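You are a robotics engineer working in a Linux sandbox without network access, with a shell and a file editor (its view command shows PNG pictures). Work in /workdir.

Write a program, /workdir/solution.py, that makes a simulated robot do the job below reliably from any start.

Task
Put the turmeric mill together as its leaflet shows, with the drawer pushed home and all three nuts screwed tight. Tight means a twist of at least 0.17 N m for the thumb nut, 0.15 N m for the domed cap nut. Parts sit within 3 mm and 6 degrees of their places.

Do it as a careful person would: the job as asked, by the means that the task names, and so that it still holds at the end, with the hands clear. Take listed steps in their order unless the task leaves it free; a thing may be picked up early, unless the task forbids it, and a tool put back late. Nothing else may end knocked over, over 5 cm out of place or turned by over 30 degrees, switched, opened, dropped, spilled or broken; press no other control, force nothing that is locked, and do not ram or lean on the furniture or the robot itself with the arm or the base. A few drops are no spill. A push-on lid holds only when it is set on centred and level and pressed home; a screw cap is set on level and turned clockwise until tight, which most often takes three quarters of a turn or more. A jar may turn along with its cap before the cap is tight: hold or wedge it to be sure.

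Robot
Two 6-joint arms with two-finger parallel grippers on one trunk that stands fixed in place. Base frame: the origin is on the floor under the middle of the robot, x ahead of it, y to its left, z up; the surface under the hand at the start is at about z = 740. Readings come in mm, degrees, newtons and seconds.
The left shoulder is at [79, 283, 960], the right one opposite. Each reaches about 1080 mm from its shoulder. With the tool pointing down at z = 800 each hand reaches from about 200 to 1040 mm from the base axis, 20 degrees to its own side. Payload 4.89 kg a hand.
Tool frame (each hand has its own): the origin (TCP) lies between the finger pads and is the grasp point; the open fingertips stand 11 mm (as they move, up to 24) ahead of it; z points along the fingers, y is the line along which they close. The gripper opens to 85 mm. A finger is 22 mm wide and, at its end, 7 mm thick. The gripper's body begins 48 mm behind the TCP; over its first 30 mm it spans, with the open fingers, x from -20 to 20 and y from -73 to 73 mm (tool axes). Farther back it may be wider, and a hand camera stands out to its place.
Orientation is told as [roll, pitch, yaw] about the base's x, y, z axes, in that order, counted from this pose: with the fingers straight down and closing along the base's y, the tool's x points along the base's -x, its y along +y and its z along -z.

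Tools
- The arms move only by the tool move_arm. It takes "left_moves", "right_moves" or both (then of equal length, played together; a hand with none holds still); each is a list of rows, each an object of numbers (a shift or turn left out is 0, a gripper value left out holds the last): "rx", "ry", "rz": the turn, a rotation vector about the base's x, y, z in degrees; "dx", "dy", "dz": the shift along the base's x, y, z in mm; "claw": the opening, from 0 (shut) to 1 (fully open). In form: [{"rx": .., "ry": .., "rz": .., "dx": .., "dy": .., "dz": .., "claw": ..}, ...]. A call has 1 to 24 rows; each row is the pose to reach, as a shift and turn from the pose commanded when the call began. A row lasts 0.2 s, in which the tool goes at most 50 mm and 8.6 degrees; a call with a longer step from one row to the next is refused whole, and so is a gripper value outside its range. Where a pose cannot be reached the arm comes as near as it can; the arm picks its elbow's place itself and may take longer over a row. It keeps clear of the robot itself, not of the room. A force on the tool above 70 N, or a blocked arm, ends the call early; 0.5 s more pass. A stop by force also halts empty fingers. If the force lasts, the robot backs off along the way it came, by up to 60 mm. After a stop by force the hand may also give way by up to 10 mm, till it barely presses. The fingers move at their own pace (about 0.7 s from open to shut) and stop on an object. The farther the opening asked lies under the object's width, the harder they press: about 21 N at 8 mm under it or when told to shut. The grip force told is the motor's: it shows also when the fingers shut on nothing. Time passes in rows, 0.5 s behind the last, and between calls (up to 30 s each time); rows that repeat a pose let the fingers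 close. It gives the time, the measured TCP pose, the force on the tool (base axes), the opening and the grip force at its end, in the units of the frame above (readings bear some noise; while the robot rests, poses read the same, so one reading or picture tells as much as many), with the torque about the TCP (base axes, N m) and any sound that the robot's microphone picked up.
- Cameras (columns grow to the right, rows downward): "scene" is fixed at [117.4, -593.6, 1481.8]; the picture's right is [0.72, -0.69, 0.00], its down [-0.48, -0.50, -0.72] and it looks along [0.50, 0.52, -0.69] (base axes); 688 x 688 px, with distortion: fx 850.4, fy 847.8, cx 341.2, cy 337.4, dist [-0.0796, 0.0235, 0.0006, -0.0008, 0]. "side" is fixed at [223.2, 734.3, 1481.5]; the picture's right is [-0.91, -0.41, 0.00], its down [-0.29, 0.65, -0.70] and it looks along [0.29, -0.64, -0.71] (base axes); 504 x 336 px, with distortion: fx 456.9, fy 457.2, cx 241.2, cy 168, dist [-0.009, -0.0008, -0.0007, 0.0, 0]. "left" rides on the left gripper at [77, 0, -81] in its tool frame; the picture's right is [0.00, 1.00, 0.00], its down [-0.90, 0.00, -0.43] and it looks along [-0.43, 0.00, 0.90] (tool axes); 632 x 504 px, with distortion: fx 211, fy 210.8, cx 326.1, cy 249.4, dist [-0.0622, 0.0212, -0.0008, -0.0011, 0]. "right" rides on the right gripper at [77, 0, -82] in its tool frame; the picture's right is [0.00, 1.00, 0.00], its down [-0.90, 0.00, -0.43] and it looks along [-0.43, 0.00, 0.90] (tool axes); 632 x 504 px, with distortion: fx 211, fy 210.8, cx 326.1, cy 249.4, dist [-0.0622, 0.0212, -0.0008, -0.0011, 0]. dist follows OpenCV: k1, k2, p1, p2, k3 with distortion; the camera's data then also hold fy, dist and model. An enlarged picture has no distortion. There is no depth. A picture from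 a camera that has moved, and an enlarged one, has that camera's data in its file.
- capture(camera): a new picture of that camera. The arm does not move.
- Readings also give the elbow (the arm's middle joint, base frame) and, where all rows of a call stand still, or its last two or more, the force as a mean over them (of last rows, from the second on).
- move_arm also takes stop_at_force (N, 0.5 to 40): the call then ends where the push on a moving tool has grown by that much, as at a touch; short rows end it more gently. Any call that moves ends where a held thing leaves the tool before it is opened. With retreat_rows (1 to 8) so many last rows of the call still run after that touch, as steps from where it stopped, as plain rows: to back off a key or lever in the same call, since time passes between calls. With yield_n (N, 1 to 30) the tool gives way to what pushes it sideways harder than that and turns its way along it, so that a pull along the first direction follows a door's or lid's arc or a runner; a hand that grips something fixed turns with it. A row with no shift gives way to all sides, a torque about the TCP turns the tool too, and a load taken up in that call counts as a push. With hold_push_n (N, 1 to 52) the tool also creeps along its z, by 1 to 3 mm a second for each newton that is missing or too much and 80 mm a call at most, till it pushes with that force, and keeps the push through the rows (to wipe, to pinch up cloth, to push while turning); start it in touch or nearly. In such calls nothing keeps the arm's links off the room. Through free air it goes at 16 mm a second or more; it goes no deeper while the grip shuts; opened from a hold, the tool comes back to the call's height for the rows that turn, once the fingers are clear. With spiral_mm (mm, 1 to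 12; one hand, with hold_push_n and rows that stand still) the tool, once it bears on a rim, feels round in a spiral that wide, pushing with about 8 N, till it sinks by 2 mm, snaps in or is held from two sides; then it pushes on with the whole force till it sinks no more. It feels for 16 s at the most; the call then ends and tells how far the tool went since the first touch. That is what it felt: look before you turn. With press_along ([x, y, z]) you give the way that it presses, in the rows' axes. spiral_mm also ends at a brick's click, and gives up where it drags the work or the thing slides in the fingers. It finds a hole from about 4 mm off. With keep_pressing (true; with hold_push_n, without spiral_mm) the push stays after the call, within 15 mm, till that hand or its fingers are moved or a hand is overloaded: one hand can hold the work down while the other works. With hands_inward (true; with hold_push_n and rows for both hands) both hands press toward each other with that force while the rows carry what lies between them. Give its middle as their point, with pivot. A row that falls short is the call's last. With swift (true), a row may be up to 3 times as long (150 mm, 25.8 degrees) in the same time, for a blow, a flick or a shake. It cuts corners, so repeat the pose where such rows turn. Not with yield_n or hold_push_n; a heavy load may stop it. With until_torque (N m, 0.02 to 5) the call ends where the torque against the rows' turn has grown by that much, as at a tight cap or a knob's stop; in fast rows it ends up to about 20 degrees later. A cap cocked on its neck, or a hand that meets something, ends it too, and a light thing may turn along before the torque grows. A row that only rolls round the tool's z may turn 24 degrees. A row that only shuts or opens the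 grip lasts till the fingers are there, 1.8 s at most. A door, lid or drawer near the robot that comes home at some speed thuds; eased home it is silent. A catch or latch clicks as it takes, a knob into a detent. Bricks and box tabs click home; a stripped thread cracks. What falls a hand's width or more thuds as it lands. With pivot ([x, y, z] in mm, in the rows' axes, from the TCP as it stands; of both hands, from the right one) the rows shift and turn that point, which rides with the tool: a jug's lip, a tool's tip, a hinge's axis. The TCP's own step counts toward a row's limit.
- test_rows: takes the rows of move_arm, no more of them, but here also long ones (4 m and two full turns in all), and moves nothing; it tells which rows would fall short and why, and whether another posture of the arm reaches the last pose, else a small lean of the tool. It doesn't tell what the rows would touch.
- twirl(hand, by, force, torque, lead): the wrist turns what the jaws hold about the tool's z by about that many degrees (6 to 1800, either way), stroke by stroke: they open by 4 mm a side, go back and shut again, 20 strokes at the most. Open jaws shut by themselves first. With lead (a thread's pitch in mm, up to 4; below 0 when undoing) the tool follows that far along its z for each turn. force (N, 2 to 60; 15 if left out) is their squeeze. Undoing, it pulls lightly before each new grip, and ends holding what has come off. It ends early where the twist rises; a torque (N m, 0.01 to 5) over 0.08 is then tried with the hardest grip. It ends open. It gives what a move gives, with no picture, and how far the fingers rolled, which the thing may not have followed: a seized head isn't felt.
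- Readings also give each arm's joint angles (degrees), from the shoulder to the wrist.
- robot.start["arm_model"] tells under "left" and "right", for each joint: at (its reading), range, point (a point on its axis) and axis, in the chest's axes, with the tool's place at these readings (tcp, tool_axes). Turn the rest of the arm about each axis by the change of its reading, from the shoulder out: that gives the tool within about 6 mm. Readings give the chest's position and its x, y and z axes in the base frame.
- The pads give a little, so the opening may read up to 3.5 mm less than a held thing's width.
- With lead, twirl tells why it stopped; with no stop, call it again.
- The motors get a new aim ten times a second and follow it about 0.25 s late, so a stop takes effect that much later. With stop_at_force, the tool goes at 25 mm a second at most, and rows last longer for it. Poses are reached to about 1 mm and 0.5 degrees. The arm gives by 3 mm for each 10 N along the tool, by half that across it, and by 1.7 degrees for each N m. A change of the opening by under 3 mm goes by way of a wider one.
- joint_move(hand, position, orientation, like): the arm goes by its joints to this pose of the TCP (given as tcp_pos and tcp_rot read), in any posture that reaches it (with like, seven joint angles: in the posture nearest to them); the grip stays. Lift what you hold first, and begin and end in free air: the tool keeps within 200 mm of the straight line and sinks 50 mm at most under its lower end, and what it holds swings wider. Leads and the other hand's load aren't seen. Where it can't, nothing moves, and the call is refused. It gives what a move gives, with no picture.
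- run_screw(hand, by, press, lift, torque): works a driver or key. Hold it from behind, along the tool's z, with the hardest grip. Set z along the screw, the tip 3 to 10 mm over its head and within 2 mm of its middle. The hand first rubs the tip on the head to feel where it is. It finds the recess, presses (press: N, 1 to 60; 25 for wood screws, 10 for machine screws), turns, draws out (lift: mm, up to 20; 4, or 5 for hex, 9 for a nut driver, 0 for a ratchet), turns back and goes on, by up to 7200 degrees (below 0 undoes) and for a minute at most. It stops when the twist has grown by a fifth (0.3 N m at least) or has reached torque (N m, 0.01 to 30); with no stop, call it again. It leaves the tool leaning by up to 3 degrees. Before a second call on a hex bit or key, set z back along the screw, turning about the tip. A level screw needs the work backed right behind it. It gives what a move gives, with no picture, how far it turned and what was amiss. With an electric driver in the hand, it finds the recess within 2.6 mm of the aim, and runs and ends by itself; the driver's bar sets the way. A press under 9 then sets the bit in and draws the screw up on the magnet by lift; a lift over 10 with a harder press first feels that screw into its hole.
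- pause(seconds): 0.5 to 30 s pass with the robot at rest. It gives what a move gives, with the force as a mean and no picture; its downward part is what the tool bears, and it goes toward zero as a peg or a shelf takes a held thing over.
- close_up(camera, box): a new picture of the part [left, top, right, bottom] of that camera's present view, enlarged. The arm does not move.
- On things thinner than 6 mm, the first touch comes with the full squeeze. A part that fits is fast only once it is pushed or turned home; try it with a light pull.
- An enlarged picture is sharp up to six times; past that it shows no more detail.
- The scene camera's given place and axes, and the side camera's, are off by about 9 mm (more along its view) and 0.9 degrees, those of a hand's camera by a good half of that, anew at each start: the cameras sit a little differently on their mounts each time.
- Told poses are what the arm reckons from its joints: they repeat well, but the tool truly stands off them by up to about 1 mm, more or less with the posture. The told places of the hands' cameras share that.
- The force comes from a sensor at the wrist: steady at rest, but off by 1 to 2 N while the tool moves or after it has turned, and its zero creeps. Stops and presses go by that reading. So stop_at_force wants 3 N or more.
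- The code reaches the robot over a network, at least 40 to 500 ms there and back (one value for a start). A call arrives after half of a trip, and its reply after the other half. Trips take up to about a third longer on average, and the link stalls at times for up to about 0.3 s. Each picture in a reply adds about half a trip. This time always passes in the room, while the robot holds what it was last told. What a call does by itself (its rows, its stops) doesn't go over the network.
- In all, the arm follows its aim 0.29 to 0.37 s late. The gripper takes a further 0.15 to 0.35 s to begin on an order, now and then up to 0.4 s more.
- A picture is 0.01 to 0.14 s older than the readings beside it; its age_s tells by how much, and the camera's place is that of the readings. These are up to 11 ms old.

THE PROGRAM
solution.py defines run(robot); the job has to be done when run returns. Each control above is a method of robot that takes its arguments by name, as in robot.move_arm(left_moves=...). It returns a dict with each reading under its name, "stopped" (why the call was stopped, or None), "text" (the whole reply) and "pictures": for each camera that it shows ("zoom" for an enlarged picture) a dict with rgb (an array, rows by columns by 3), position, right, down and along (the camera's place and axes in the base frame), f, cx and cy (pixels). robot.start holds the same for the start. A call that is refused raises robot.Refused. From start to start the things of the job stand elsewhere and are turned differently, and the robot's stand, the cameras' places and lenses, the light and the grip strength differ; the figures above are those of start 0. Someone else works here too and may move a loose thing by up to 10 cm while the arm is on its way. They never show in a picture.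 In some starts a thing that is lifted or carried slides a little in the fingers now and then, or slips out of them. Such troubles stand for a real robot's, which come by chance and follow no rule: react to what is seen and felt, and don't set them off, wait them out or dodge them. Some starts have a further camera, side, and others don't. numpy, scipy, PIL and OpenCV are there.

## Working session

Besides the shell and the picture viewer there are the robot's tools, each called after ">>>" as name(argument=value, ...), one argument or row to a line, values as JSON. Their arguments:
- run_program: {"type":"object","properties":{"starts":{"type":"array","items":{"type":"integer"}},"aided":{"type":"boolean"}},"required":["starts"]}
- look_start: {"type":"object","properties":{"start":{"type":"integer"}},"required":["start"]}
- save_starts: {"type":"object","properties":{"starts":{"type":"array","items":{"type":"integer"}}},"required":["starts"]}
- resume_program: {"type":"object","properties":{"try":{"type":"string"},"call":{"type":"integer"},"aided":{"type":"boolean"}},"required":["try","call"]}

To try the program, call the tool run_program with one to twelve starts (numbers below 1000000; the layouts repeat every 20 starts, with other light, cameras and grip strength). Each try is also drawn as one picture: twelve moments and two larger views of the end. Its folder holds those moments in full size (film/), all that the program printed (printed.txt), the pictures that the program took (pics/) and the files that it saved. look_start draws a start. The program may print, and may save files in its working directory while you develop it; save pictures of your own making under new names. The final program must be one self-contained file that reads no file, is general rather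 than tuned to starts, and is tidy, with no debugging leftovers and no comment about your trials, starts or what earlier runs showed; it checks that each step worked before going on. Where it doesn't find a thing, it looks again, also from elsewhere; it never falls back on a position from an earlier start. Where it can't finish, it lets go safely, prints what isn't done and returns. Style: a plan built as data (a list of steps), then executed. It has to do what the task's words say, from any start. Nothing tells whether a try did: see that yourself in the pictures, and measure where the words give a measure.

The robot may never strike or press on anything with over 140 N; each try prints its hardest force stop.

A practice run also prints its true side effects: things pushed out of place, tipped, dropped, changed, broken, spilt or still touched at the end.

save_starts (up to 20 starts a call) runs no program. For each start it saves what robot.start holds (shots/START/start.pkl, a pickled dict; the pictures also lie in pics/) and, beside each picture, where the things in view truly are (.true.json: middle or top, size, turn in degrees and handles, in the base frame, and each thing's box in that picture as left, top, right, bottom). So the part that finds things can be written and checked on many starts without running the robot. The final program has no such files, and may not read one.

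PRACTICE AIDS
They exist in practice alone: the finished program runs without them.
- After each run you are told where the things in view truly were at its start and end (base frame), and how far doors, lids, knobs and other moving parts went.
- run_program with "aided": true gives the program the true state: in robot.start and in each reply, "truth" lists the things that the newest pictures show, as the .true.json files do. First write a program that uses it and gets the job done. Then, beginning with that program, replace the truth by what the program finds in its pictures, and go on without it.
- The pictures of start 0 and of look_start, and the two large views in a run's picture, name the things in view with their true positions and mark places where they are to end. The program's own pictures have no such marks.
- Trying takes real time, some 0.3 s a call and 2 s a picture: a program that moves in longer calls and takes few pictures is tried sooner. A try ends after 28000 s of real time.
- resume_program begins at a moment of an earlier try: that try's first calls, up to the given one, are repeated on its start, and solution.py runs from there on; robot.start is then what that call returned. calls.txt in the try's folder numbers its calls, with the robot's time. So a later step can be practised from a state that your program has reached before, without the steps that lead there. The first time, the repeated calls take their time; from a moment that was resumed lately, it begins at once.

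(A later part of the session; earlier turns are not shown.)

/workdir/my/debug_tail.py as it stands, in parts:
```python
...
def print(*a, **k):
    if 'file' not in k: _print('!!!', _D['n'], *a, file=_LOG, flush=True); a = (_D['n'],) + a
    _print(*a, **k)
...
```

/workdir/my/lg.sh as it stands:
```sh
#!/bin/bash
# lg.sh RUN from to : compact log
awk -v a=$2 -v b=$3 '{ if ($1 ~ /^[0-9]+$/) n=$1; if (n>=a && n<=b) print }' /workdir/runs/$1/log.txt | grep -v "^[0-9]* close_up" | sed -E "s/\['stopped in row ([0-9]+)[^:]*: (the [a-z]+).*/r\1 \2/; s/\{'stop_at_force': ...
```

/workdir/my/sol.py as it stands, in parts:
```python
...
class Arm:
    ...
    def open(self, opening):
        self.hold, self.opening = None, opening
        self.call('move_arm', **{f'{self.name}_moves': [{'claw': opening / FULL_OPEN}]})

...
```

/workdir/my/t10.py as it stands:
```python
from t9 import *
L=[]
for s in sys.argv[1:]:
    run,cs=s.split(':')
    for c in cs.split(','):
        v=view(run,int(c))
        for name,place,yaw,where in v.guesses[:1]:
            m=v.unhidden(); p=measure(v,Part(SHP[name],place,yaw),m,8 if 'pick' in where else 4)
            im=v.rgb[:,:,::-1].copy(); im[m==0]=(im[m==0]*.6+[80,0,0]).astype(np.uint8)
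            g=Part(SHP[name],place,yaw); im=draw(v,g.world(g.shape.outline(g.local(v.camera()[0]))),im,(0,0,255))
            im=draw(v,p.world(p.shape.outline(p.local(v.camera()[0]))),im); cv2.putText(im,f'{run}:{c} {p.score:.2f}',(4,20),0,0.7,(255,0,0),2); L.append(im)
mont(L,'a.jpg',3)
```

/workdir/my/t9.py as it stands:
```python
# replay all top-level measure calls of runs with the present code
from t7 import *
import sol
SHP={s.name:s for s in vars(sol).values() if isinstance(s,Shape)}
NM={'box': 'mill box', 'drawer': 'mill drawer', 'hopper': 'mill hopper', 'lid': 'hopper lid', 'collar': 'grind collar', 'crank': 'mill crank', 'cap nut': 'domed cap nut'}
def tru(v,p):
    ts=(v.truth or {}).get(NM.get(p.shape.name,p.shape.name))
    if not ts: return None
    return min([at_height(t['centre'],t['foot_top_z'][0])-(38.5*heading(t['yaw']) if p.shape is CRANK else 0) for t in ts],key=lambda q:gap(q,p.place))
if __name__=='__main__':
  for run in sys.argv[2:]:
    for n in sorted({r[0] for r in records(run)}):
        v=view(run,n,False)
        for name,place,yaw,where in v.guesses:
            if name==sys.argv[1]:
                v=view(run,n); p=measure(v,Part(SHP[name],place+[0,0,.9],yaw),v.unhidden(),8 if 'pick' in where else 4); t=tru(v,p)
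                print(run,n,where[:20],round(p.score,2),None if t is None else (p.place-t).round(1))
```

>>> run_program(
  starts=[2,3,6,10,13,16],
  aided=true,
)

```text
start 2: the program ran to its end; ended at 1092 s after 452 calls; force stops 0; side effects: none; picture: runs/016_start2/film.png
truly, at the start (base frame, mm): mill box middle [649.0, -73.0, 787.0], turned -92.0 degrees; mill drawer middle [523.0, 79.0, 761.0], turned -103.0 degrees; ring burr middle [790.0, -34.0, 755.0], turned 120.0 degrees; burr shaft middle [730.0, 87.0, 803.0], turned -88.0 degrees; mill hopper middle [708.0, -275.0, 766.0], turned -93.0 degrees; hopper lid middle [552.0, 232.0, 753.0], turned -168.0 degrees; grind collar middle [802.0, 108.0, 746.0], turned -23.0 degrees; mill crank middle [830.0, -215.0, 758.0], turned -113.0 degrees; thumb nut middle [495.0, -290.0, 748.0], turned -5.0 degrees; thumb nut middle [561.0, -223.0, 748.0], turned -71.0 degrees; domed cap nut middle [510.0, -116.0, 750.0], turned -145.0 degrees; day turntable middle [690.0, -475.0, 767.0], turned -90.0 degrees
truly, at the end (base frame, mm): mill box middle [649.0, -73.0, 787.0], turned -92.0 degrees; mill drawer middle [617.0, -72.0, 773.0], turned -92.0 degrees; ring burr middle [650.0, -73.0, 815.0], turned 118.0 degrees; burr shaft middle [648.0, -74.0, 863.0], turned -168.0 degrees; mill hopper middle [649.0, -73.0, 844.0], turned -93.0 degrees; hopper lid middle [649.0, -73.0, 876.0], turned -171.0 degrees; grind collar middle [649.0, -74.0, 896.0], turned -27.0 degrees; mill crank middle [648.0, -35.0, 922.0], turned 90.0 degrees; thumb nut middle [595.0, -15.0, 830.0], turned -4.0 degrees; thumb nut middle [703.0, -131.0, 830.0], turned 103.0 degrees; domed cap nut middle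 [648.0, -74.0, 924.0], turned 91.0 degrees; day turntable middle [690.0, -475.0, 767.0], turned -90.0 degrees; carousel foot middle [690.0, -690.0, 815.0], turned -90.0 degrees
347 Could not screw the cap nut tight: the cap nut does not sit right.
381 Could not screw the cap nut tight: the cap nut did not come tight.
413 Could not screw the cap nut tight: the cap nut did not come tight.
437 Could not point the crank as the leaflet shows: the crank does not sit right.
441 Could not point the crank as the leaflet shows: the crank does not sit right.
445 Could not point the crank as the leaflet shows: the crank does not sit right.
449 Could not point the crank as the leaflet shows: the crank does not sit right.
452 Not done: point the crank as the leaflet shows.

start 3: the program ran to its end; ended at 217 s after 87 calls; force stops 0; side effects: none; picture: runs/016_start3/film.png
truly, at the start (base frame, mm): mill box middle [668.0, -109.0, 787.0], turned -103.0 degrees; mill drawer middle [702.0, 63.0, 761.0], turned 167.0 degrees; ring burr middle [491.0, -2.0, 755.0], turned -20.0 degrees; burr shaft middle [807.0, -51.0, 803.0], turned -121.0 degrees; mill hopper middle [702.0, -303.0, 766.0], turned -90.0 degrees; hopper lid middle [674.0, 198.0, 753.0], turned -154.0 degrees; grind collar middle [578.0, 79.0, 746.0], turned -53.0 degrees; mill crank middle [818.0, -227.0, 758.0], turned -76.0 degrees; thumb nut middle [550.0, -337.0, 748.0], turned -21.0 degrees; thumb nut middle [498.0, -175.0, 748.0], turned 51.0 degrees; domed cap nut middle [519.0, -71.0, 750.0], turned 166.0 degrees; day turntable middle [690.0, -525.0, 767.0], turned -90.0 degrees
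truly, at the end (base frame, mm): mill box middle [668.0, -109.0, 787.0], turned -103.0 degrees; mill drawer middle [691.0, 50.0, 761.0], turned 77.0 degrees; ring burr middle [491.0, -2.0, 755.0], turned -20.0 degrees; burr shaft middle [807.0, -51.0, 803.0], turned -121.0 degrees; mill hopper middle [702.0, -303.0, 766.0], turned -90.0 degrees; hopper lid middle [674.0, 198.0, 753.0], turned -154.0 degrees; grind collar middle [578.0, 79.0, 746.0], turned -53.0 degrees; mill crank middle [818.0, -227.0, 758.0], turned -76.0 degrees; thumb nut middle [550.0, -337.0, 748.0], turned -21.0 degrees; thumb nut middle [498.0, -175.0, 748.0], turned 51.0 degrees; domed cap nut middle [429.0, -69.0, 750.0], turned 166.0 degrees; day turntable middle [690.0, -525.0, 767.0], turned -90.0 degrees
42 Could not slide the drawer in: the drawer has slid in the fingers.
55 Could not slide the drawer in: the drawer has slid in the fingers.
68 Could not slide the drawer in: the drawer has slid in the fingers.
81 Could not slide the drawer in: the drawer has slid in the fingers.
87 Not done: slide the drawer in; push the drawer home; set the ring burr in; stand the burr shaft in it; set the hopper on its studs; screw the first thumb nut tight; screw the second thumb nut tight; put the lid on; put the collar on; put the crank on; screw the cap nut tight; point the crank as the leaflet shows.

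start 6: the program ran to its end; ended at 1183 s after 451 calls; force stops 0; side effects: none; picture: runs/016_start6/film.png
truly, at the start (base frame, mm): mill box middle [631.0, -25.0, 787.0], turned -83.0 degrees; mill drawer middle [532.0, 115.0, 761.0], turned -88.0 degrees; ring burr middle [515.0, 218.0, 755.0], turned 79.0 degrees; burr shaft middle [751.0, 136.0, 803.0], turned -80.0 degrees; mill hopper middle [592.0, -217.0, 766.0], turned -76.0 degrees; hopper lid middle [557.0, 322.0, 753.0], turned 87.0 degrees; grind collar middle [769.0, -6.0, 746.0], turned 151.0 degrees; mill crank middle [731.0, -191.0, 758.0], turned -106.0 degrees; thumb nut middle [413.0, -176.0, 748.0], turned 156.0 degrees; thumb nut middle [471.0, -33.0, 748.0], turned 36.0 degrees; domed cap nut middle [395.0, -283.0, 750.0], turned -134.0 degrees; day turntable middle [640.0, -425.0, 767.0], turned -90.0 degrees; bearing ring middle [775.0, -515.0, 746.0], turned -90.0 degrees; carousel foot middle [640.0, -640.0, 815.0], turned -90.0 degrees; column sleeve middle [772.0, -592.0, 764.0], turned -90.0 degrees
truly, at the end (base frame, mm): mill box middle [631.0, -25.0, 787.0], turned -83.0 degrees; mill drawer middle [600.0, -29.0, 773.0], turned -83.0 degrees; ring burr middle [631.0, -25.0, 815.0], turned 85.0 degrees; burr shaft middle [631.0, -25.0, 863.0], turned 1.0 degrees; mill hopper middle [631.0, -24.0, 844.0], turned -83.0 degrees; hopper lid middle [631.0, -25.0, 876.0], turned 93.0 degrees; grind collar middle [631.0, -25.0, 896.0], turned 157.0 degrees; mill crank middle [631.0, 14.0, 922.0], turned 90.0 degrees; thumb nut middle [693.0, -74.0, 830.0], turned -10.0 degrees; thumb nut middle [569.0, 24.0, 830.0], turned 48.0 degrees; domed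 cap nut middle [631.0, -25.0, 924.0], turned -75.0 degrees; day turntable middle [640.0, -425.0, 767.0], turned -90.0 degrees; carousel foot middle [640.0, -640.0, 815.0], turned -90.0 degrees; bearing ring middle [775.0, -515.0, 746.0], turned -90.0 degrees; column sleeve middle [772.0, -592.0, 764.0], turned -90.0 degrees
347 Could not screw the cap nut tight: the cap nut did not come tight.
382 Could not screw the cap nut tight: the cap nut did not come tight.
418 Could not screw the cap nut tight: the cap nut did not come tight.
436 Could not point the crank as the leaflet shows: the crank does not sit right.
440 Could not point the crank as the leaflet shows: the crank does not sit right.
444 Could not point the crank as the leaflet shows: the crank does not sit right.
448 Could not point the crank as the leaflet shows: the crank does not sit right.
451 Not done: point the crank as the leaflet shows.

start 10: the program ran to its end; ended at 177 s after 82 calls; force stops 0; side effects: none; picture: runs/016_start10/film.png
truly, at the start (base frame, mm): mill box middle [459.0, -49.0, 787.0], turned 72.0 degrees; mill drawer middle [642.0, 54.0, 761.0], turned 113.0 degrees; ring burr middle [786.0, 136.0, 755.0], turned -92.0 degrees; burr shaft middle [751.0, 47.0, 803.0], turned -110.0 degrees; mill hopper middle [623.0, -314.0, 766.0], turned -82.0 degrees; hopper lid middle [508.0, 151.0, 753.0], turned 16.0 degrees; grind collar middle [653.0, -53.0, 746.0], turned 177.0 degrees; mill crank middle [746.0, -321.0, 758.0], turned -80.0 degrees; thumb nut middle [440.0, -268.0, 748.0], turned 99.0 degrees; thumb nut middle [535.0, -457.0, 748.0], turned 31.0 degrees; domed cap nut middle [488.0, -375.0, 750.0], turned -119.0 degrees; day turntable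 middle [690.0, -525.0, 767.0], turned -90.0 degrees
truly, at the end (base frame, mm): mill box middle [459.0, -49.0, 787.0], turned 72.0 degrees; mill drawer middle [612.0, 49.0, 761.0], turned 72.0 degrees; ring burr middle [786.0, 136.0, 755.0], turned -92.0 degrees; burr shaft middle [751.0, 47.0, 803.0], turned -110.0 degrees; mill hopper middle [623.0, -314.0, 766.0], turned -82.0 degrees; hopper lid middle [508.0, 151.0, 753.0], turned 16.0 degrees; grind collar middle [711.0, -49.0, 746.0], turned 177.0 degrees; mill crank middle [746.0, -321.0, 758.0], turned -80.0 degrees; thumb nut middle [440.0, -268.0, 748.0], turned 99.0 degrees; thumb nut middle [535.0, -457.0, 748.0], turned 31.0 degrees; domed cap nut middle [488.0, -375.0, 750.0], turned -119.0 degrees; day turntable middle [690.0, -525.0, 767.0], turned -90.0 degrees
44 Could not slide the drawer in: the drawer has slid in the fingers.
55 Could not slide the drawer in: the drawer has slid in the fingers.
66 Could not slide the drawer in: the drawer has slid in the fingers.
77 Could not slide the drawer in: the drawer has slid in the fingers.
82 Not done: slide the drawer in; push the drawer home; set the ring burr in; stand the burr shaft in it; set the hopper on its studs; screw the first thumb nut tight; screw the second thumb nut tight; put the lid on; put the collar on; put the crank on; screw the cap nut tight; point the crank as the leaflet shows.

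start 13: the program ran to its end; ended at 185 s after 83 calls; force stops 0; side effects: none; picture: runs/016_start13/film.png
truly, at the start (base frame, mm): mill box middle [663.0, -26.0, 787.0], turned 72.0 degrees; mill drawer middle [774.0, 136.0, 761.0], turned 98.0 degrees; ring burr middle [651.0, 160.0, 755.0], turned -106.0 degrees; burr shaft middle [792.0, 47.0, 803.0], turned -80.0 degrees; mill hopper middle [743.0, -248.0, 766.0], turned -107.0 degrees; hopper lid middle [613.0, 283.0, 753.0], turned 45.0 degrees; grind collar middle [789.0, 271.0, 746.0], turned 135.0 degrees; mill crank middle [567.0, -247.0, 758.0], turned 51.0 degrees; thumb nut middle [830.0, -13.0, 748.0], turned -10.0 degrees; thumb nut middle [590.0, 105.0, 748.0], turned -83.0 degrees; domed cap nut middle [469.0, -203.0, 750.0], turned 163.0 degrees; day turntable middle [690.0, -475.0, 767.0], turned -90.0 degrees
truly, at the end (base frame, mm): mill box middle [663.0, -26.0, 787.0], turned 72.0 degrees; mill drawer middle [510.0, -47.0, 761.0], turned -18.0 degrees; ring burr middle [651.0, 160.0, 755.0], turned -106.0 degrees; burr shaft middle [792.0, 47.0, 803.0], turned -80.0 degrees; mill hopper middle [743.0, -248.0, 766.0], turned -107.0 degrees; hopper lid middle [613.0, 283.0, 753.0], turned 45.0 degrees; grind collar middle [789.0, 271.0, 746.0], turned 135.0 degrees; mill crank middle [567.0, -247.0, 758.0], turned 51.0 degrees; thumb nut middle [830.0, -13.0, 748.0], turned -10.0 degrees; thumb nut middle [590.0, 105.0, 748.0], turned -83.0 degrees; domed cap nut middle [469.0, -203.0, 750.0], turned 163.0 degrees; day turntable middle [690.0, -475.0, 767.0], turned -90.0 degrees; carousel foot middle [690.0, -690.0, 815.0], turned -90.0 degrees
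45 Could not slide the drawer in: the drawer has slid in the fingers.
56 Could not slide the drawer in: the drawer has slid in the fingers.
67 Could not slide the drawer in: the drawer has slid in the fingers.
78 Could not slide the drawer in: the drawer has slid in the fingers.
83 Not done: slide the drawer in; push the drawer home; set the ring burr in; stand the burr shaft in it; set the hopper on its studs; screw the first thumb nut tight; screw the second thumb nut tight; put the lid on; put the collar on; put the crank on; screw the cap nut tight; point the crank as the leaflet shows.

start 16: the program ran to its end; ended at 901 s after 407 calls; force stops 0; side effects: none; picture: runs/016_start16/film.png
truly, at the start (base frame, mm): mill box middle [619.0, 119.0, 787.0], turned -101.0 degrees; mill drawer middle [518.0, 280.0, 761.0], turned 87.0 degrees; ring burr middle [716.0, 282.0, 755.0], turned 18.0 degrees; burr shaft middle [748.0, 202.0, 803.0], turned -75.0 degrees; mill hopper middle [606.0, -97.0, 766.0], turned -115.0 degrees; hopper lid middle [720.0, 417.0, 753.0], turned 53.0 degrees; grind collar middle [419.0, 162.0, 746.0], turned -64.0 degrees; mill crank middle [751.0, -84.0, 758.0], turned -85.0 degrees; thumb nut middle [444.0, 52.0, 748.0], turned 97.0 degrees; thumb nut middle [418.0, 6.0, 748.0], turned 8.0 degrees; domed cap nut middle [469.0, -253.0, 750.0], turned -9.0 degrees; day turntable middle [640.0, -325.0, 767.0], turned -90.0 degrees; bearing ring middle [775.0, -415.0, 746.0], turned -90.0 degrees; column sleeve middle [772.0, -492.0, 764.0], turned -90.0 degrees; mill leaflet middle [900.0, 115.0, 873.0], turned -85.0 degrees; carousel foot middle [640.0, -540.0, 815.0], turned -90.0 degrees
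truly, at the end (base frame, mm): mill box middle [618.0, 119.0, 787.0], turned -101.0 degrees; mill drawer middle [587.0, 125.0, 773.0], turned -101.0 degrees; ring burr middle [619.0, 119.0, 815.0], turned 22.0 degrees; burr shaft middle [619.0, 118.0, 863.0], turned -120.0 degrees; mill hopper middle [618.0, 119.0, 844.0], turned 80.0 degrees; hopper lid middle [619.0, 118.0, 876.0], turned 57.0 degrees; grind collar middle [619.0, 119.0, 896.0], turned -61.0 degrees; mill crank middle [619.0, 157.0, 922.0], turned 90.0 degrees; thumb nut middle [662.0, 53.0, 830.0], turned -88.0 degrees; thumb nut middle [574.0, 185.0, 830.0], turned 92.0 degrees; domed cap nut middle [619.0, 118.0, 924.0], turned -75.0 degrees; carousel foot middle [640.0, -540.0, 815.0], turned -90.0 degrees; day turntable middle [640.0, -325.0, 767.0], turned -90.0 degrees; ginger shot bottle middle [665.0, -668.0, 782.0], turned -99.0 degrees; column sleeve middle [772.0, -492.0, 764.0], turned -90.0 degrees; turmeric shot bottle middle [665.0, -736.0, 782.0], turned -88.0 degrees
351 Could not screw the cap nut tight: the cap nut does not sit right.
392 Could not point the crank as the leaflet shows: the crank does not sit right.
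396 Could not point the crank as the leaflet shows: the crank does not sit right.
400 Could not point the crank as the leaflet shows: the crank does not sit right.
404 Could not point the crank as the leaflet shows: the crank does not sit right.
407 Not done: point the crank as the leaflet shows.
```

```bash
cd /workdir/my; for s in 3 10 13; do grep -B1 -A1 "measure drawer" ../runs/016_start$s/log.txt | grep -v close_up | grep "measure dr" | head -4 | cut -c1-170; done; ./lg.sh 016_start10 38 45; python3 t10.py 016_start3:42 016_start10:44 016_start13:45
```

```text
    measure drawer [705.8, 61.2, 739.9] yaw 166.6 score 0.82 ERR [3.8, -1.8, -0.1] yaw -0.4 tilt 0 moved [3.2, -1.7, 0.0] -0.0
    measure drawer [669.4, -110.3, 859.9] yaw -104.3 score 0.17 ERR [0.4, 0.7, 0.9] yaw 0.7 tilt 0 moved [0.3, -0.5, 0.0] -1.1
    measure drawer [689.6, 50.9, 739.9] yaw 76.0 score 0.96 ERR [-1.4, 0.9, -0.1] yaw -0.0 tilt 0 moved [-0.9, 0.9, 0.0] -0.8
    measure drawer [669.0, -109.9, 860.2] yaw -103.1 score 0.19 ERR [-0.0, 0.1, 0.2] yaw -0.1 tilt 0 moved [-0.3, 0.3, 0.0] 0.2
    measure drawer [641.0, 54.6, 739.9] yaw 113.4 score 0.93 ERR [-1.0, 0.6, -0.1] yaw 0.4 tilt 0 moved [0.2, -0.1, 0.0] -0.1
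    measure drawer [456.7, -49.0, 860.1] yaw 73.1 score 0.11 ERR [-3.3, 1.0, 5.1] yaw 1.1 tilt 3 moved [-2.3, -0.2, 0.0] 0.9
    measure drawer [610.3, 50.2, 739.9] yaw 72.3 score 0.94 ERR [-0.7, 1.2, -0.1] yaw 0.3 tilt 0 moved [-0.5, -0.3, 0.0] 0.1
    measure drawer [459.2, -49.4, 860.0] yaw 72.5 score 0.16 ERR [-0.8, 0.6, -0.0] yaw 0.5 tilt 0 moved [0.2, -0.1, 0.0] 0.2
    measure drawer [773.5, 136.8, 740.9] yaw 97.7 score 0.90 ERR [-0.5, 0.8, 0.9] yaw -0.3 tilt 0 moved [-0.3, 0.5, 0.0] 0.1
    measure drawer [530.3, 153.4, 739.9] yaw 142.7 score 0.92 ERR [0.3, -0.6, -0.1] yaw -0.3 tilt 0 moved [-0.0, -0.5, 0.0] 0.0
    measure drawer [662.7, -26.6, 859.8] yaw 73.1 score 0.15 ERR [-0.3, -0.6, 0.8] yaw 0.1 tilt 0 moved [-0.3, -0.4, 0.0] 0.6
    measure drawer [509.7, -46.0, 739.9] yaw -17.1 score 0.85 ERR [-0.3, -0.0, -0.1] yaw -0.1 tilt 0 moved [-0.3, 0.3, 0.0] 0.4
38 87.2 l move<travel<pick 18 [673.0,68.9,850.9] [0.1,-0.2,23.2] F [0.0,1.4,1.1] T [-0.19,-0.06,0.0] w 81.2 0.0 
 measure drawer [641.0,54.6,739.9] yaw 113.4 score 0.93 ERR [-1.0,0.6,-0.1] yaw 0.4 tilt 0 moved [0.2,-0.1,0.0] -0.1
40 88.8 l move<pick<fetch 2 [673.0,68.9,851.0] [0.1,-0.2,23.2] F [-0.4,1.3,1.7] T [-0.17,-0.12,0.01] w 81.2 0.1 
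41 92.8 l move<pick<fetch 16 sf5 [673.0,68.9,776.1] [0.1,-0.2,23.2] F [-0.6,0.5,-0.2] T [-0.09,-0.06,0.01] w 81.2 0.0 
42 94.8 l shut<pick<fetch 1 [673.0,68.7,776.5] [-0.2,-0.1,23.2] F [-0.5,-0.5,2.5] T [0.11,-0.05,-0.01] w 72.0 41.7 
43 97.8 l move<travel<insert_drawer 11 [492.4,-59.5,896.3] [0.0,0.1,-17.7] F [1.1,-1.1,-3.0] T [0.13,0.22,-0.02] w 72.0 41.4 
 held ERR [-1.0,1.1,5.1] yaw 0.3 tilt 3
 measure drawer [456.7,-49.0,860.1] yaw 73.1 score 0.11 ERR [-3.3,1.0,5.1] yaw 1.1 tilt 3 moved [-2.3,-0.2,0.0] 0.9
!!! 44 Could not slide the drawer in: the drawer has slid in the fingers.
45 100.9 l move<travel<set_down 9 [643.8,40.2,801.0] [-0.1,0.0,-17.8] F [-0.2,-2.0,-2.9] T [0.26,0.05,-0.02] w 72.0 42.1 
 held ERR [-0.5,1.9,5.8] yaw 0.2 tilt 3
```

View /workdir/my/a.jpg

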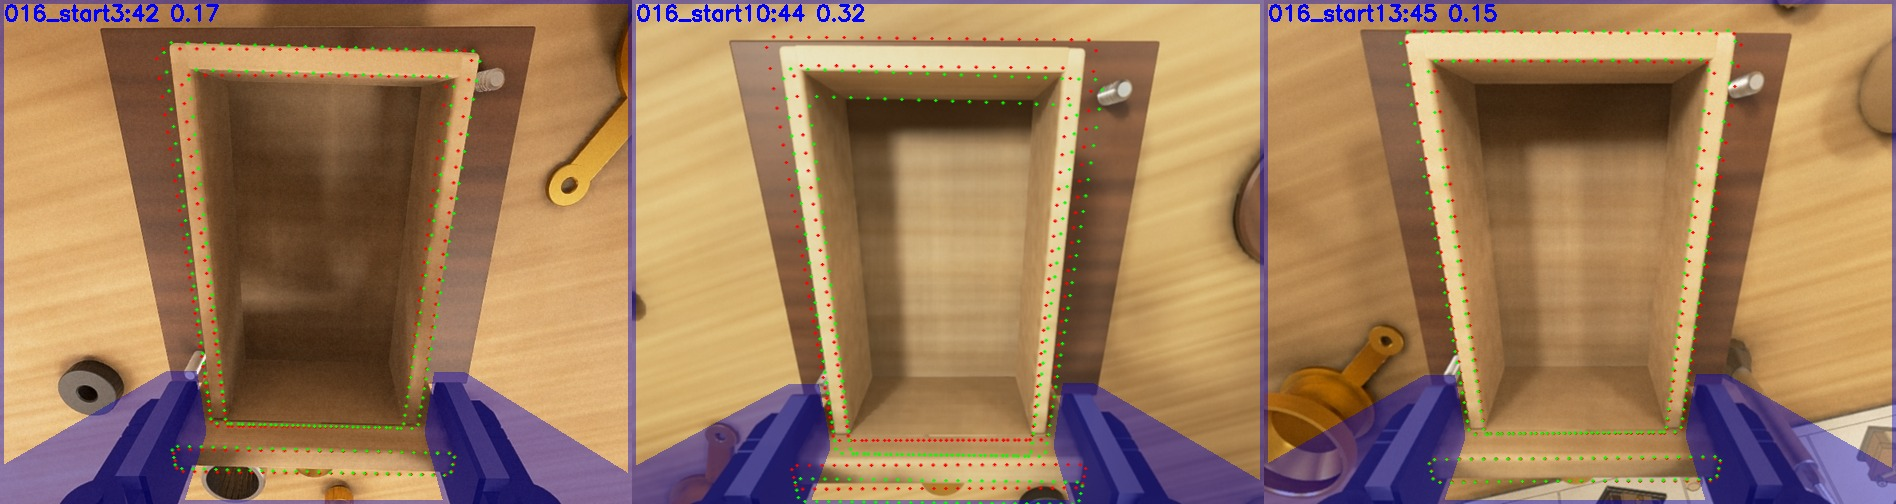

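```bash
cd /workdir/my; grep -h "###" ../runs/016_start2/log.txt | cut -c5-80 | tr '\n' ';'; echo; python3 - <<'EOF'
import re,glob
for f in sorted(glob.glob('/workdir/runs/016_*/log.txt')):
    n=0;out=[]
    for l in open(f):
        m=re.match(r'(\d+) [\d.]+ [lr] (\S+)',l)
        if m: n,w=m.groups()
        m=re.match(r'\s+held ERR (\[.*?\]) yaw (\S+) tilt (\S+)',l)
        if m:
            e=eval(m.group(1))
            if max(map(abs,e))>1.9 or float(m.group(3))>1: out.append(f'{n}:{w[:22]}{e}t{m.group(3)}')
    print(f.split('/')[-2],out[:14])
EOF
./lg.sh 016_start2 98 108;./lg.sh 016_start2 150 166
```

```text
find the box @call 0 clock 0 cpu 1;calibrate the cameras @call 10 clock 10.5 cpu 1;find the front of the box @call 22 clock 34.5 cpu 2;find the parts @call 24 clock 38.0 cpu 2;slide the drawer in @call 24 clock 38.0 cpu 17;push the drawer home @call 66 clock 132.0 cpu 20;set the ring burr in @call 72 clock 145.4 cpu 20;stand the burr shaft in it @call 85 clock 175.8 cpu 21;set the hopper on its studs @call 99 clock 206.6 cpu 22;screw the first thumb nut tight @call 116 clock 246.3 cpu 23;screw the second thumb nut tight @call 191 clock 427.4 cpu 24;put the lid on @call 259 clock 581.1 cpu 24;put the collar on @call 276 clock 618.8 cpu 25;put the crank on @call 290 clock 646.9 cpu 26;screw the cap nut tight @call 309 clock 694.4 cpu 27;point the crank as the leaflet shows @call 432 clock 1062.8 cpu 28;take the hands clear @call 451 clock 1088.6 cpu 29;
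016_start10 ['43:move<travel<insert_dra[-1.0, 1.1, 5.1]t3', '45:move<travel<set_down<r[-0.5, 1.9, 5.8]t3', '78:move<travel<set_down<r[-1.0, 2.0, 0.2]t0']
016_start13 ['46:move<travel<set_down<r[0.3, 0.6, 5.1]t3']
016_start16 ['108:move<travel<look_at_bo[3.6, 9.9, 28.7]t27', '110:move<travel<insert<fit[-0.4, -1.3, 4.0]t3', '111:move<insert<fit[0.2, -1.2, 4.4]t3', '112:move<insert<fit[0.3, -1.3, 3.7]t3']
016_start2 ['108:move<travel<look_at_bo[-9.8, 2.6, 30.2]t25', '110:move<travel<insert<fit[1.1, -0.7, 6.4]t5', '111:move<insert<fit[1.3, -0.5, 7.3]t5', '112:move<insert<fit[1.0, -1.0, 4.4]t3']
016_start3 ['44:move<travel<set_down<r[-0.4, -0.5, 5.0]t3']
016_start6 ['107:move<travel<look_at_bo[-10.5, 3.5, 33.6]t25', '109:move<travel<insert<fit[1.0, -0.6, 7.7]t5', '110:move<insert<fit[1.5, -0.6, 7.6]t5', '111:move<insert<fit[1.4, 0.4, 5.5]t3']
98 206.6 l move<check<fit 3 [650.2,-73.1,951.2] [0.0,0.1,-2.1] F [-0.7,-0.2,0.4] T [0.02,-0.12,-0.02] w 40.0 0.1 
 measure burr shaft [650.0,-73.3,800.0] yaw -2.1 score 0.73 ERR [0.0,-0.3,0.0] yaw 0.0 tilt 0 moved [0.1,0.0,0.0] 0.0
### set the hopper on its studs @call 99 clock 206.6 cpu 22
100 211.8 l move<travel<park 20 [449.4,469.9,1040.2] [0.0,-0.2,0.1] F [-0.2,-0.5,0.7] T [0.06,-0.03,-0.02] w 40.0 0.1 
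101 215.2 r move<travel<pick 13 [708.9,-274.3,863.8] [0.3,30.1,-17.8] F [-1.9,0.6,1.0] T [-0.11,-0.29,-0.01] w 85.1 0.0 
 measure hopper [708.5,-274.6,739.8] yaw 131.7 score 0.96 ERR [0.5,0.4,-0.2] yaw -0.3 tilt 0 moved [-0.6,-0.3,0.0] -0.1
103 216.8 r move<pick<fetch 2 [708.9,-274.3,863.8] [0.3,30.1,-17.8] F [-1.7,0.5,1.2] T [-0.1,-0.28,-0.01] w 85.1 0.1 
104 221.1 r move<pick<fetch 16 sf5 [708.6,-274.4,788.2] [0.3,30.1,-18.3] F [0.3,-0.4,0.1] T [0.05,0.02,0.01] w 85.1 0.1 
105 223.4 r shut<pick<fetch 1 [708.7,-274.5,788.2] [0.3,30.0,-18.3] F [0.4,-1.0,-0.4] T [0.04,0.03,-0.02] w 79.4 25.2 
106 227.1 r move<travel<insert 14 [649.0,-73.2,983.7] [0.2,29.9,-17.4] F [0.1,-0.3,-2.9] T [0.04,0.04,-0.03] w 79.4 24.8 
 held ERR [-0.1,-0.2,0.3] yaw -0.4 tilt 0
 measure hopper [649.0,-73.5,935.3] yaw 132.5 score 0.78 ERR [0.0,-0.5,0.3] yaw -0.5 tilt 0 moved [0.1,-0.3,0.0] -0.4
 measure box [649.6,-72.3,739.8] yaw -92.1 score 0.00 ERR [0.6,0.7,-0.2] yaw -0.1 tilt 0 moved [0.2,1.0,0.0] 0.0
 find_box None
108 230.2 r move<travel<look_at_box 9 [649.2,-73.1,954.6] [-0.1,0.3,-16.9] F [0.7,-0.2,-2.9] T [0.05,0.15,0.02] w 79.4 24.7 
 held ERR [-9.8,2.6,30.2] yaw 0.7 tilt 25
150 327.8 r roll<turn<tighten 5 [595.4,-14.4,849.6] [0.0,-0.2,-1.9] F [-1.3,0.7,0.5] T [-0.13,-0.2,-0.01] w 33.3 0.1 
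151 331.0 r roll<turn<tighten 5 ut0.08 [595.4,-15.2,849.5] [-0.1,0.0,-89.7] F [-1.4,-3.3,0.5] T [0.36,-0.21,0.03] w 23.7 24.9 STOP r5 the torque
152 333.7 r roll<turn<tighten 5 [595.3,-15.2,849.6] [0.0,0.0,-1.9] F [-0.1,0.0,-0.3] T [0.03,-0.02,0.03] w 33.6 0.0 
153 334.8 r move<turn<tighten 1 [595.3,-15.2,849.6] [0.0,0.0,-2.0] F [0.0,-0.2,-0.3] T [0.06,0.01,0.03] w 33.6 0.1 
154 340.8 r roll<turn<tighten 24 ut0.18000000000000002 [595.4,-15.0,849.4] [0.0,0.0,-69.3] F [-0.7,-1.7,0.6] T [0.2,-0.15,0.02] w 23.7 24.7 
155 342.9 r roll<turn<tighten 4 [596.0,-15.3,849.4] [0.1,0.0,-2.0] F [0.8,1.0,-0.3] T [-0.17,0.13,-0.03] w 33.6 0.1 
156 345.3 r roll<turn<tighten 5 ut0.08 [595.3,-15.5,849.3] [0.0,-0.1,-92.1] F [-4.4,-5.8,0.9] T [0.35,-0.33,0.05] w 23.7 24.8 
157 348.0 r roll<turn<tighten 5 [595.7,-14.6,849.3] [0.2,-0.1,-2.2] F [-0.4,-0.2,0.9] T [0.02,-0.08,-0.02] w 32.6 0.1 
158 351.5 r roll<turn<tighten 5 ut0.08 [595.4,-15.3,849.2] [0.0,-0.2,-91.8] F [-2.1,-2.9,0.7] T [0.34,-0.29,0.05] w 23.0 24.9 STOP r5 the torque
159 353.7 r roll<turn<tighten 5 [595.3,-15.2,849.4] [0.2,-0.2,-1.9] F [0.0,-0.1,0.3] T [0.02,0.02,0.03] w 33.3 0.0 
160 354.8 r move<turn<tighten 1 [595.3,-15.2,849.3] [0.1,-0.2,-1.9] F [0.2,-0.6,-0.6] T [0.1,0.03,0.0] w 33.3 0.2 
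161 361.7 r roll<turn<tighten 24 ut0.18000000000000002 [595.3,-14.9,849.2] [0.1,-0.2,-69.1] F [-1.6,-1.8,0.4] T [0.24,-0.25,0.04] w 24.0 25.1 
162 363.8 r roll<turn<tighten 4 [595.7,-14.6,851.0] [0.1,0.0,-2.0] F [0.0,0.6,-0.2] T [-0.07,0.02,0.02] w 32.6 0.0 
163 366.0 r roll<turn<tighten 5 ut0.08 [595.3,-15.3,850.6] [0.0,0.0,-91.5] F [-2.2,-2.3,0.2] T [0.28,-0.31,0.04] w 24.0 24.6 
164 368.7 r roll<turn<tighten 5 [595.2,-15.3,850.7] [0.1,0.0,-1.8] F [-0.3,-0.3,0.2] T [0.05,-0.02,-0.01] w 32.6 0.0 
165 370.9 r roll<turn<tighten 5 ut0.08 [595.3,-15.0,850.5] [0.0,0.0,-91.6] F [-1.7,-2.4,-0.5] T [0.31,-0.32,0.07] w 22.7 24.8 
166 373.1 r roll<turn<tighten 5 [595.8,-15.2,850.7] [0.2,0.0,-1.8] F [-0.8,-0.3,-0.3] T [0.01,-0.15,0.0] w 33.3 0.0 
```

```bash
cd /workdir/my; ./lg.sh 016_start2 265 350 170 | grep -v "held ERR" 
```

```text
265 595.0 l move<pick<fetch 2 [552.6,232.4,853.1] [0.0,-0.2,0.2] F [0.2,0.1,0.5] T [0.01,0.01,-0.01] w 45.1 0.0 
266 599.0 l move<pick<fetch 16 sf5 [551.8,232.1,777.9] [0.0,-0.2,0.2] F [0.2,-0.4,0.2] T [0.06,0.03,0.02] w 45.1 0.0 
267 601.1 l shut<pick<fetch 1 [551.7,232.1,777.8] [0.0,-0.2,0.2] F [-0.2,-0.8,0.1] T [0.13,-0.02,0.01] w 27.5 24.8 
268 605.4 l move<travel<insert 17 [648.3,-72.9,973.6] [0.1,0.1,-1.8] F [-0.2,-0.1,-0.5] T [0.03,-0.03,0.01] w 27.5 24.7 
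 measure lid [647.7,-72.8,935.7] yaw -2.0 score 0.95 ERR [-0.3,0.2,-0.3] yaw 0.0 tilt 0 moved [-0.7,0.1,0.0] -0.0
 measure box [649.3,-72.9,740.0] yaw -92.3 score 0.66 ERR [0.3,0.1,0.0] yaw -0.3 tilt 0 moved [0.9,0.1,0.0] -0.3
270 607.0 l move<travel<insert 2 [649.8,-72.8,973.6] [0.1,0.1,-2.3] F [0.0,-0.8,-0.3] T [0.1,-0.03,0.0] w 27.5 24.7 
271 609.9 l move<insert<fit 10 sf5.0 [649.8,-72.7,954.0] [0.1,0.1,-2.3] F [0.0,0.4,-0.2] T [-0.05,0.02,0.03] w 27.5 24.7 
272 612.1 l move<insert<fit 7 sf5.0 [649.8,-72.9,920.8] [0.1,0.1,-2.3] F [0.5,0.8,0.2] T [-0.09,0.09,-0.01] w 27.5 25.5 
273 615.7 l move<insert<fit 12 sf5.0 [650.1,-72.8,901.2] [0.1,0.1,-2.3] F [0.0,-0.5,0.2] T [0.05,-0.05,-0.01] w 27.5 24.8 STOP r12 the force
274 617.3 l open<let_go<fit 1 [650.2,-72.9,901.2] [0.1,0.1,-2.3] F [0.5,-0.1,-0.1] T [0.01,0.04,-0.03] w 44.8 0.0 
275 618.8 l move<check<fit 3 [650.3,-72.9,956.1] [0.1,0.1,-2.3] F [-0.5,-0.8,-0.8] T [0.11,-0.07,0.0] w 44.8 0.0 
 measure lid [650.6,-72.8,863.0] yaw -2.3 score 0.76 ERR [0.6,0.2,0.0] yaw 0.0 tilt 0 moved [1.1,-0.1,0.0] -0.0
### put the collar on @call 276 clock 618.8 cpu 25
277 620.6 l move<travel<pick 2 [650.2,-72.8,964.2] [0.1,0.1,-2.3] F [-0.3,-0.6,-1.2] T [0.09,-0.06,-0.01] w 44.8 0.0 
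278 623.6 l move<travel<pick 11 [801.9,109.1,840.0] [-0.2,-0.1,-0.3] F [0.0,-1.1,-0.1] T [0.16,-0.01,0.01] w 55.7 0.0 
 measure collar [802.3,108.2,740.0] yaw -0.0 score 0.97 ERR [0.3,0.2,0.0] yaw 0.0 tilt 0 moved [0.3,-1.4,0.0] -0.0
280 625.2 l move<pick<fetch 2 [802.3,108.1,840.3] [-0.2,-0.1,-0.3] F [0.2,-1.1,-0.2] T [0.16,0.02,-0.02] w 55.7 0.1 
281 629.0 l move<pick<fetch 15 sf5 [802.2,107.7,765.6] [-0.2,-0.1,0.2] F [-0.6,-0.3,-0.3] T [0.04,-0.07,0.03] w 55.7 0.1 
282 631.3 l shut<pick<fetch 1 [802.2,107.7,765.7] [-0.2,-0.1,0.2] F [-0.4,0.4,-0.5] T [-0.06,-0.04,0.01] w 39.7 24.7 
283 635.2 l move<travel<insert 15 [648.7,-73.5,961.7] [-0.4,0.0,-2.3] F [-0.3,0.7,-0.2] T [-0.1,-0.04,0.01] w 39.7 23.4 
 measure collar [648.3,-73.6,936.1] yaw -2.3 score 0.90 ERR [-0.7,-0.6,0.1] yaw 0.0 tilt 0 moved [-0.5,-0.1,0.0] -0.0
 measure box [649.2,-73.3,740.0] yaw -92.3 score 0.83 ERR [0.2,-0.3,0.0] yaw -0.3 tilt 0 moved [-0.1,-0.4,0.0] 0.0
285 636.8 l move<travel<insert 2 [648.8,-73.5,961.7] [0.1,-0.2,-2.3] F [-0.3,0.5,-0.1] T [-0.06,-0.04,0.02] w 39.7 24.6 
286 642.5 l move<insert<fit 24 sf5.0 [649.2,-73.1,915.3] [0.0,-0.2,-2.3] F [-0.2,0.3,1.0] T [-0.01,0.03,0.0] w 39.7 24.4 
287 644.0 l move<insert<fit 1 sf5.0 [649.2,-73.1,915.3] [0.0,-0.2,-2.3] F [0.2,0.1,0.7] T [-0.06,0.01,-0.01] w 39.7 25.1 STOP r1 the force
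288 645.5 l open<let_go<fit 1 [649.2,-73.1,915.3] [0.1,-0.2,-2.3] F [0.2,0.0,0.2] T [0.0,0.03,-0.01] w 56.0 0.0 
289 646.9 l move<check<fit 3 [649.5,-73.1,970.4] [0.1,-0.2,-2.3] F [0.4,0.1,-0.1] T [-0.03,0.06,-0.05] w 56.0 0.1 
 measure collar [649.5,-72.7,889.0] yaw -2.3 score 0.86 ERR [0.5,0.3,0.0] yaw 0.0 tilt 0 moved [0.6,0.5,0.0] 0.0
### put the crank on @call 290 clock 646.9 cpu 26
291 652.0 l move<travel<park 19 [450.0,470.6,1039.9] [-0.2,0.1,0.0] F [0.1,0.1,0.7] T [-0.01,0.0,-0.02] w 55.7 0.1 
292 656.6 r move<travel<pick 19 [836.3,-200.8,841.5] [-0.1,-0.1,-112.5] F [-4.4,-6.8,1.1] T [0.9,-0.75,0.09] w 32.0 0.0 
 measure crank [845.2,-179.7,739.8] yaw 247.3 score 0.74 ERR [0.2,-0.2,-0.2] yaw 0.3 tilt 0 moved [-0.4,-0.6,0.0] 0.3
294 658.3 r move<pick<fetch 2 [836.1,-201.8,841.2] [-0.1,-0.1,-112.5] F [-4.3,-6.4,1.6] T [0.86,-0.72,0.1] w 32.0 0.1 
295 662.4 r move<pick<fetch 16 sf5 [836.2,-201.6,766.0] [-0.1,-0.1,-112.5] F [0.2,-0.1,-0.2] T [0.0,0.03,-0.01] w 32.0 0.1 
296 664.0 r shut<pick<fetch 1 [836.2,-201.6,765.8] [-0.1,-0.1,-112.5] F [0.4,-0.4,-0.7] T [0.06,0.06,-0.01] w 14.1 25.0 
297 669.6 r move<travel<insert 24 [707.2,-96.3,968.5] [-0.1,-0.1,27.6] F [2.5,4.0,-1.5] T [-0.53,0.43,-0.08] w 14.1 25.3 
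298 672.7 r move<travel<insert 11 [649.2,-49.7,962.6] [-0.2,0.1,90.1] F [3.8,4.8,-1.8] T [-0.62,0.63,-0.12] w 14.1 24.9 
 measure crank [649.5,-73.6,936.4] yaw 449.5 score 0.65 ERR [0.5,-0.1,0.4] yaw -0.5 tilt 0 moved [0.3,-0.2,0.0] -0.5
 measure box [648.9,-72.9,739.8] yaw -92.2 score 0.78 ERR [-0.1,0.1,-0.2] yaw -0.2 tilt 0 moved [-0.3,0.4,0.0] 0.1
300 674.4 r move<travel<insert 2 [648.5,-49.2,962.6] [-0.2,0.2,90.6] F [3.8,4.6,-1.7] T [-0.62,0.62,-0.1] w 14.1 24.4 
301 679.0 r move<insert<fit_crank 18 sf3 [648.8,-49.0,929.2] [-0.2,0.2,90.6] F [-0.6,0.4,0.0] T [-0.09,-0.06,0.01] w 14.1 24.8 STOP r18 the force
302 680.2 l move<travel<hand_over 2 [450.2,470.4,1049.4] [-0.2,0.1,0.0] F [0.8,-0.2,-0.1] T [0.01,0.1,-0.03] w 56.0 0.1 
303 684.7 l move<travel<hand_over 18 [649.2,119.9,996.9] [0.1,-59.9,-89.9] F [-1.9,-0.5,-0.2] T [0.04,-0.3,0.13] w 44.8 0.1 
304 686.1 l move<hand_over<fit_crank 3 [649.0,58.9,962.3] [0.1,-59.9,-89.9] F [-2.5,-0.3,-0.3] T [0.02,-0.33,0.21] w 44.8 0.0 
305 689.0 l move<hand_over<fit_crank 10 sf6 [648.9,15.8,937.3] [0.1,-59.9,-89.9] F [0.1,-0.4,0.1] T [0.04,0.0,-0.01] w 44.8 0.0 
306 691.3 l shut<hand_over<fit_crank 1 [648.6,16.0,937.3] [0.0,-59.9,-89.9] F [-1.6,0.0,0.0] T [0.0,0.04,-0.02] w 23.7 25.2 
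307 692.9 r open<let_go<hand_over 1 [648.8,-48.8,929.4] [0.1,0.0,91.0] F [0.2,0.5,-0.1] T [-0.05,0.05,0.02] w 32.3 0.1 
308 694.4 r move<check<hand_over 3 [648.5,-49.0,984.0] [0.1,0.0,91.0] F [-0.1,0.8,-0.8] T [-0.1,0.01,0.0] w 32.3 0.1 
 measure crank [649.3,-72.7,903.1] yaw 450.4 score 0.67 ERR [0.3,0.8,0.1] yaw 0.4 tilt 0 moved [-0.0,-0.1,0.0] 0.3
### screw the cap nut tight @call 309 clock 694.4 cpu 27
310 697.6 r move<travel<pick 10 [509.6,-172.8,842.7] [0.0,-0.2,90.0] F [0.2,0.4,0.4] T [-0.04,0.03,0.02] w 40.0 0.2 
 measure cap nut [508.6,-172.0,739.8] yaw 0.0 score 0.90 ERR [-0.4,1.0,-0.2] yaw 0.0 tilt 0 moved [-1.1,1.2,0.0] 0.0
312 699.2 r move<pick<fetch 2 [508.8,-172.4,842.8] [0.0,-0.3,90.0] F [0.9,1.0,0.2] T [-0.13,0.12,0.01] w 40.3 0.1 
313 703.0 r move<pick<fetch 15 sf5 [508.8,-172.5,768.1] [0.0,-0.3,90.0] F [-0.2,-1.0,-0.9] T [0.13,-0.01,-0.01] w 40.0 0.0 
314 704.6 r shut<pick<fetch 1 [508.8,-172.4,768.0] [0.2,0.2,90.0] F [-0.1,0.1,0.2] T [-0.04,0.01,-0.01] w 24.0 24.5 
315 708.5 r move<travel<insert 15 [649.5,-73.0,964.1] [0.0,0.0,134.0] F [0.5,-0.1,-0.6] T [0.04,0.1,-0.04] w 24.0 24.7 
 measure cap nut [649.0,-72.5,935.8] yaw 44.2 score 0.91 ERR [-1.0,0.5,-0.2] yaw 0.0 tilt 1 moved [-0.1,0.1,0.0] 0.0
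 measure box [648.8,-73.3,739.8] yaw -92.2 score 0.74 ERR [-0.2,-0.3,-0.2] yaw -0.2 tilt 0 moved [-0.2,-0.5,0.0] -0.0
317 710.1 r move<travel<insert 2 [648.9,-73.9,963.9] [0.0,0.0,134.5] F [0.3,0.1,-0.5] T [-0.01,0.09,-0.02] w 24.0 25.0 
318 713.1 r move<insert<take_nut 10 sf4 [648.9,-73.8,947.6] [0.0,0.0,134.5] F [1.0,0.5,0.3] T [-0.04,0.12,-0.01] w 24.0 24.6 STOP r10 the force
319 717.0 r roll<turn<tighten 11 ut0.08 [650.0,-73.7,947.2] [0.2,0.1,-30.5] F [-2.9,-4.2,-0.1] T [0.51,-0.63,0.07] w 24.0 24.6 STOP r10 the torque
320 720.0 r roll<turn<tighten 9 [650.0,-73.8,947.1] [0.1,0.1,135.0] F [-0.6,0.1,0.1] T [-0.01,-0.11,0.0] w 33.3 0.2 
321 721.6 r move<turn<tighten 4 [648.9,-73.3,940.1] [0.1,0.1,134.9] F [-0.6,0.2,0.1] T [-0.04,-0.08,-0.01] w 33.3 0.0 
322 728.0 r roll<turn<tighten 24 ut0.16 [648.7,-73.1,940.1] [0.0,0.1,67.8] F [0.1,-0.9,1.1] T [0.11,-0.01,0.01] w 23.0 24.7 
323 730.1 r roll<turn<tighten 4 [648.7,-73.1,940.1] [0.0,0.1,135.1] F [0.3,0.6,0.3] T [-0.07,0.06,0.01] w 32.6 0.0 
324 734.1 r roll<turn<tighten 11 ut0.08 [648.9,-73.4,940.0] [-0.1,0.1,-25.7] F [-3.3,-4.2,-0.5] T [0.67,-0.59,0.05] w 22.7 25.0 STOP r9 the torque
325 736.8 r roll<turn<tighten 8 [648.8,-73.4,939.7] [-0.3,0.0,135.0] F [-0.3,0.0,-0.2] T [-0.01,-0.03,0.0] w 32.6 0.2 
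326 742.8 r roll<turn<tighten 24 ut0.16 [648.9,-73.6,939.8] [-0.2,0.1,67.4] F [-1.5,-1.9,-0.6] T [0.27,-0.22,0.04] w 23.7 24.5 
327 745.0 r roll<turn<tighten 4 [649.0,-73.6,939.7] [-0.2,0.0,134.9] F [-0.4,-0.2,0.1] T [0.05,-0.07,0.01] w 32.6 0.0 
328 749.1 r roll<turn<tighten 11 ut0.08 [648.9,-73.4,939.6] [-0.1,0.1,-28.2] F [-2.9,-3.5,0.8] T [0.46,-0.48,0.01] w 23.7 24.5 STOP r9 the torque
329 751.9 r roll<turn<tighten 8 [649.2,-73.4,939.6] [0.0,-0.1,135.0] F [0.6,-0.2,0.2] T [0.05,0.08,-0.02] w 33.6 0.1 
330 758.0 r roll<turn<tighten 24 ut0.16 [649.2,-73.5,939.7] [0.0,0.0,67.6] F [-1.1,-1.9,0.1] T [0.23,-0.16,0.05] w 23.0 24.7 
331 760.0 r roll<turn<tighten 4 [649.3,-73.5,939.8] [0.0,-0.1,134.9] F [0.4,-0.5,0.5] T [0.04,0.06,0.02] w 33.3 0.0 
332 764.5 r roll<turn<tighten 11 ut0.08 [649.2,-73.4,939.6] [0.0,0.0,-58.0] F [-3.5,-5.8,0.4] T [0.78,-0.59,0.05] w 23.7 25.2 STOP r10 the torque
333 767.8 r roll<turn<tighten 10 [649.4,-73.4,939.7] [0.2,-0.2,134.5] F [-0.4,0.7,-0.2] T [-0.08,-0.06,0.0] w 33.6 0.1 
334 768.9 r move<turn<tighten 1 [649.4,-73.4,939.7] [0.2,-0.2,134.5] F [-0.9,0.1,-0.6] T [0.0,-0.12,-0.01] w 33.6 0.1 
335 775.1 r roll<turn<tighten 24 ut0.16 [648.8,-73.0,939.8] [0.1,-0.1,67.1] F [-0.5,-0.6,0.4] T [0.15,-0.1,0.04] w 22.7 24.7 
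336 777.2 r roll<turn<tighten 4 [648.9,-73.0,939.8] [0.1,-0.1,134.3] F [-0.1,-0.1,0.1] T [0.01,-0.02,0.01] w 32.6 0.0 
337 780.9 r roll<turn<tighten 11 ut0.08 [649.1,-73.2,939.7] [-0.3,-0.1,15.5] F [-1.5,-3.2,0.4] T [0.47,-0.26,0.08] w 23.0 24.7 STOP r7 the torque
338 783.5 r roll<turn<tighten 7 [649.1,-73.1,939.8] [-0.2,-0.2,134.4] F [-0.3,0.8,0.1] T [-0.11,-0.03,0.01] w 33.3 0.1 
339 789.6 r roll<turn<tighten 24 ut0.16 [649.0,-73.5,939.7] [-0.2,-0.1,66.8] F [-1.2,-2.5,0.4] T [0.35,-0.17,0.05] w 23.0 24.9 
340 791.8 r roll<turn<tighten 4 [649.2,-73.4,939.8] [-0.2,-0.2,134.4] F [-0.6,-0.4,-0.2] T [0.05,-0.08,0.0] w 33.3 0.0 
341 795.1 r roll<turn<tighten 11 ut0.08 [649.2,-73.4,939.6] [-0.3,-0.1,-6.0] F [-1.4,-3.4,0.6] T [0.42,-0.26,0.04] w 22.7 25.1 STOP r8 the torque
342 797.9 r roll<turn<tighten 7 [649.3,-73.3,939.6] [-0.2,-0.2,134.6] F [0.3,0.5,0.8] T [-0.07,0.05,0.02] w 32.6 0.1 
343 799.0 r move<turn<tighten 1 [649.4,-73.2,939.4] [-0.2,-0.2,134.5] F [0.2,0.5,0.4] T [-0.05,0.04,0.02] w 32.6 0.0 
344 805.2 r roll<turn<tighten 24 ut0.16 [648.9,-73.2,939.4] [-0.2,-0.3,67.2] F [1.0,0.3,0.0] T [0.23,-0.11,0.03] w 22.7 24.7 
345 806.7 r open<tighten 1 [649.2,-73.0,939.5] [-0.2,-0.2,67.1] F [-0.3,-1.4,-0.1] T [0.17,-0.05,0.01] w 32.6 0.0 
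346 808.1 r move<check<tighten 3 [649.3,-73.3,994.7] [-0.2,-0.2,67.1] F [-1.2,-1.1,-0.7] T [0.14,-0.2,0.01] w 32.6 0.0 
 measure cap nut [651.2,-71.4,912.8] yaw -0.0 score 0.73 ERR [2.2,2.6,-5.2] yaw 0.0 tilt 0 moved [2.4,2.0,0.0] -0.0
!!! 347 Could not screw the cap nut tight: the cap nut does not sit right.
348 809.8 r open<recover 1 [649.3,-73.3,994.9] [-0.2,-0.2,67.1] F [-1.1,-1.5,0.3] T [0.21,-0.21,0.01] w 42.9 0.1 
349 811.1 r move<recover 2 [649.3,-73.3,994.9] [-0.2,-0.2,67.1] F [-0.9,-1.4,0.2] T [0.19,-0.18,0.02] w 42.9 0.0 
350 813.9 r move<travel<take_nut 10 [649.0,-73.1,989.8] [0.3,0.2,134.5] F [0.1,-0.4,0.0] T [0.06,0.02,-0.01] w 32.6 0.0 
```

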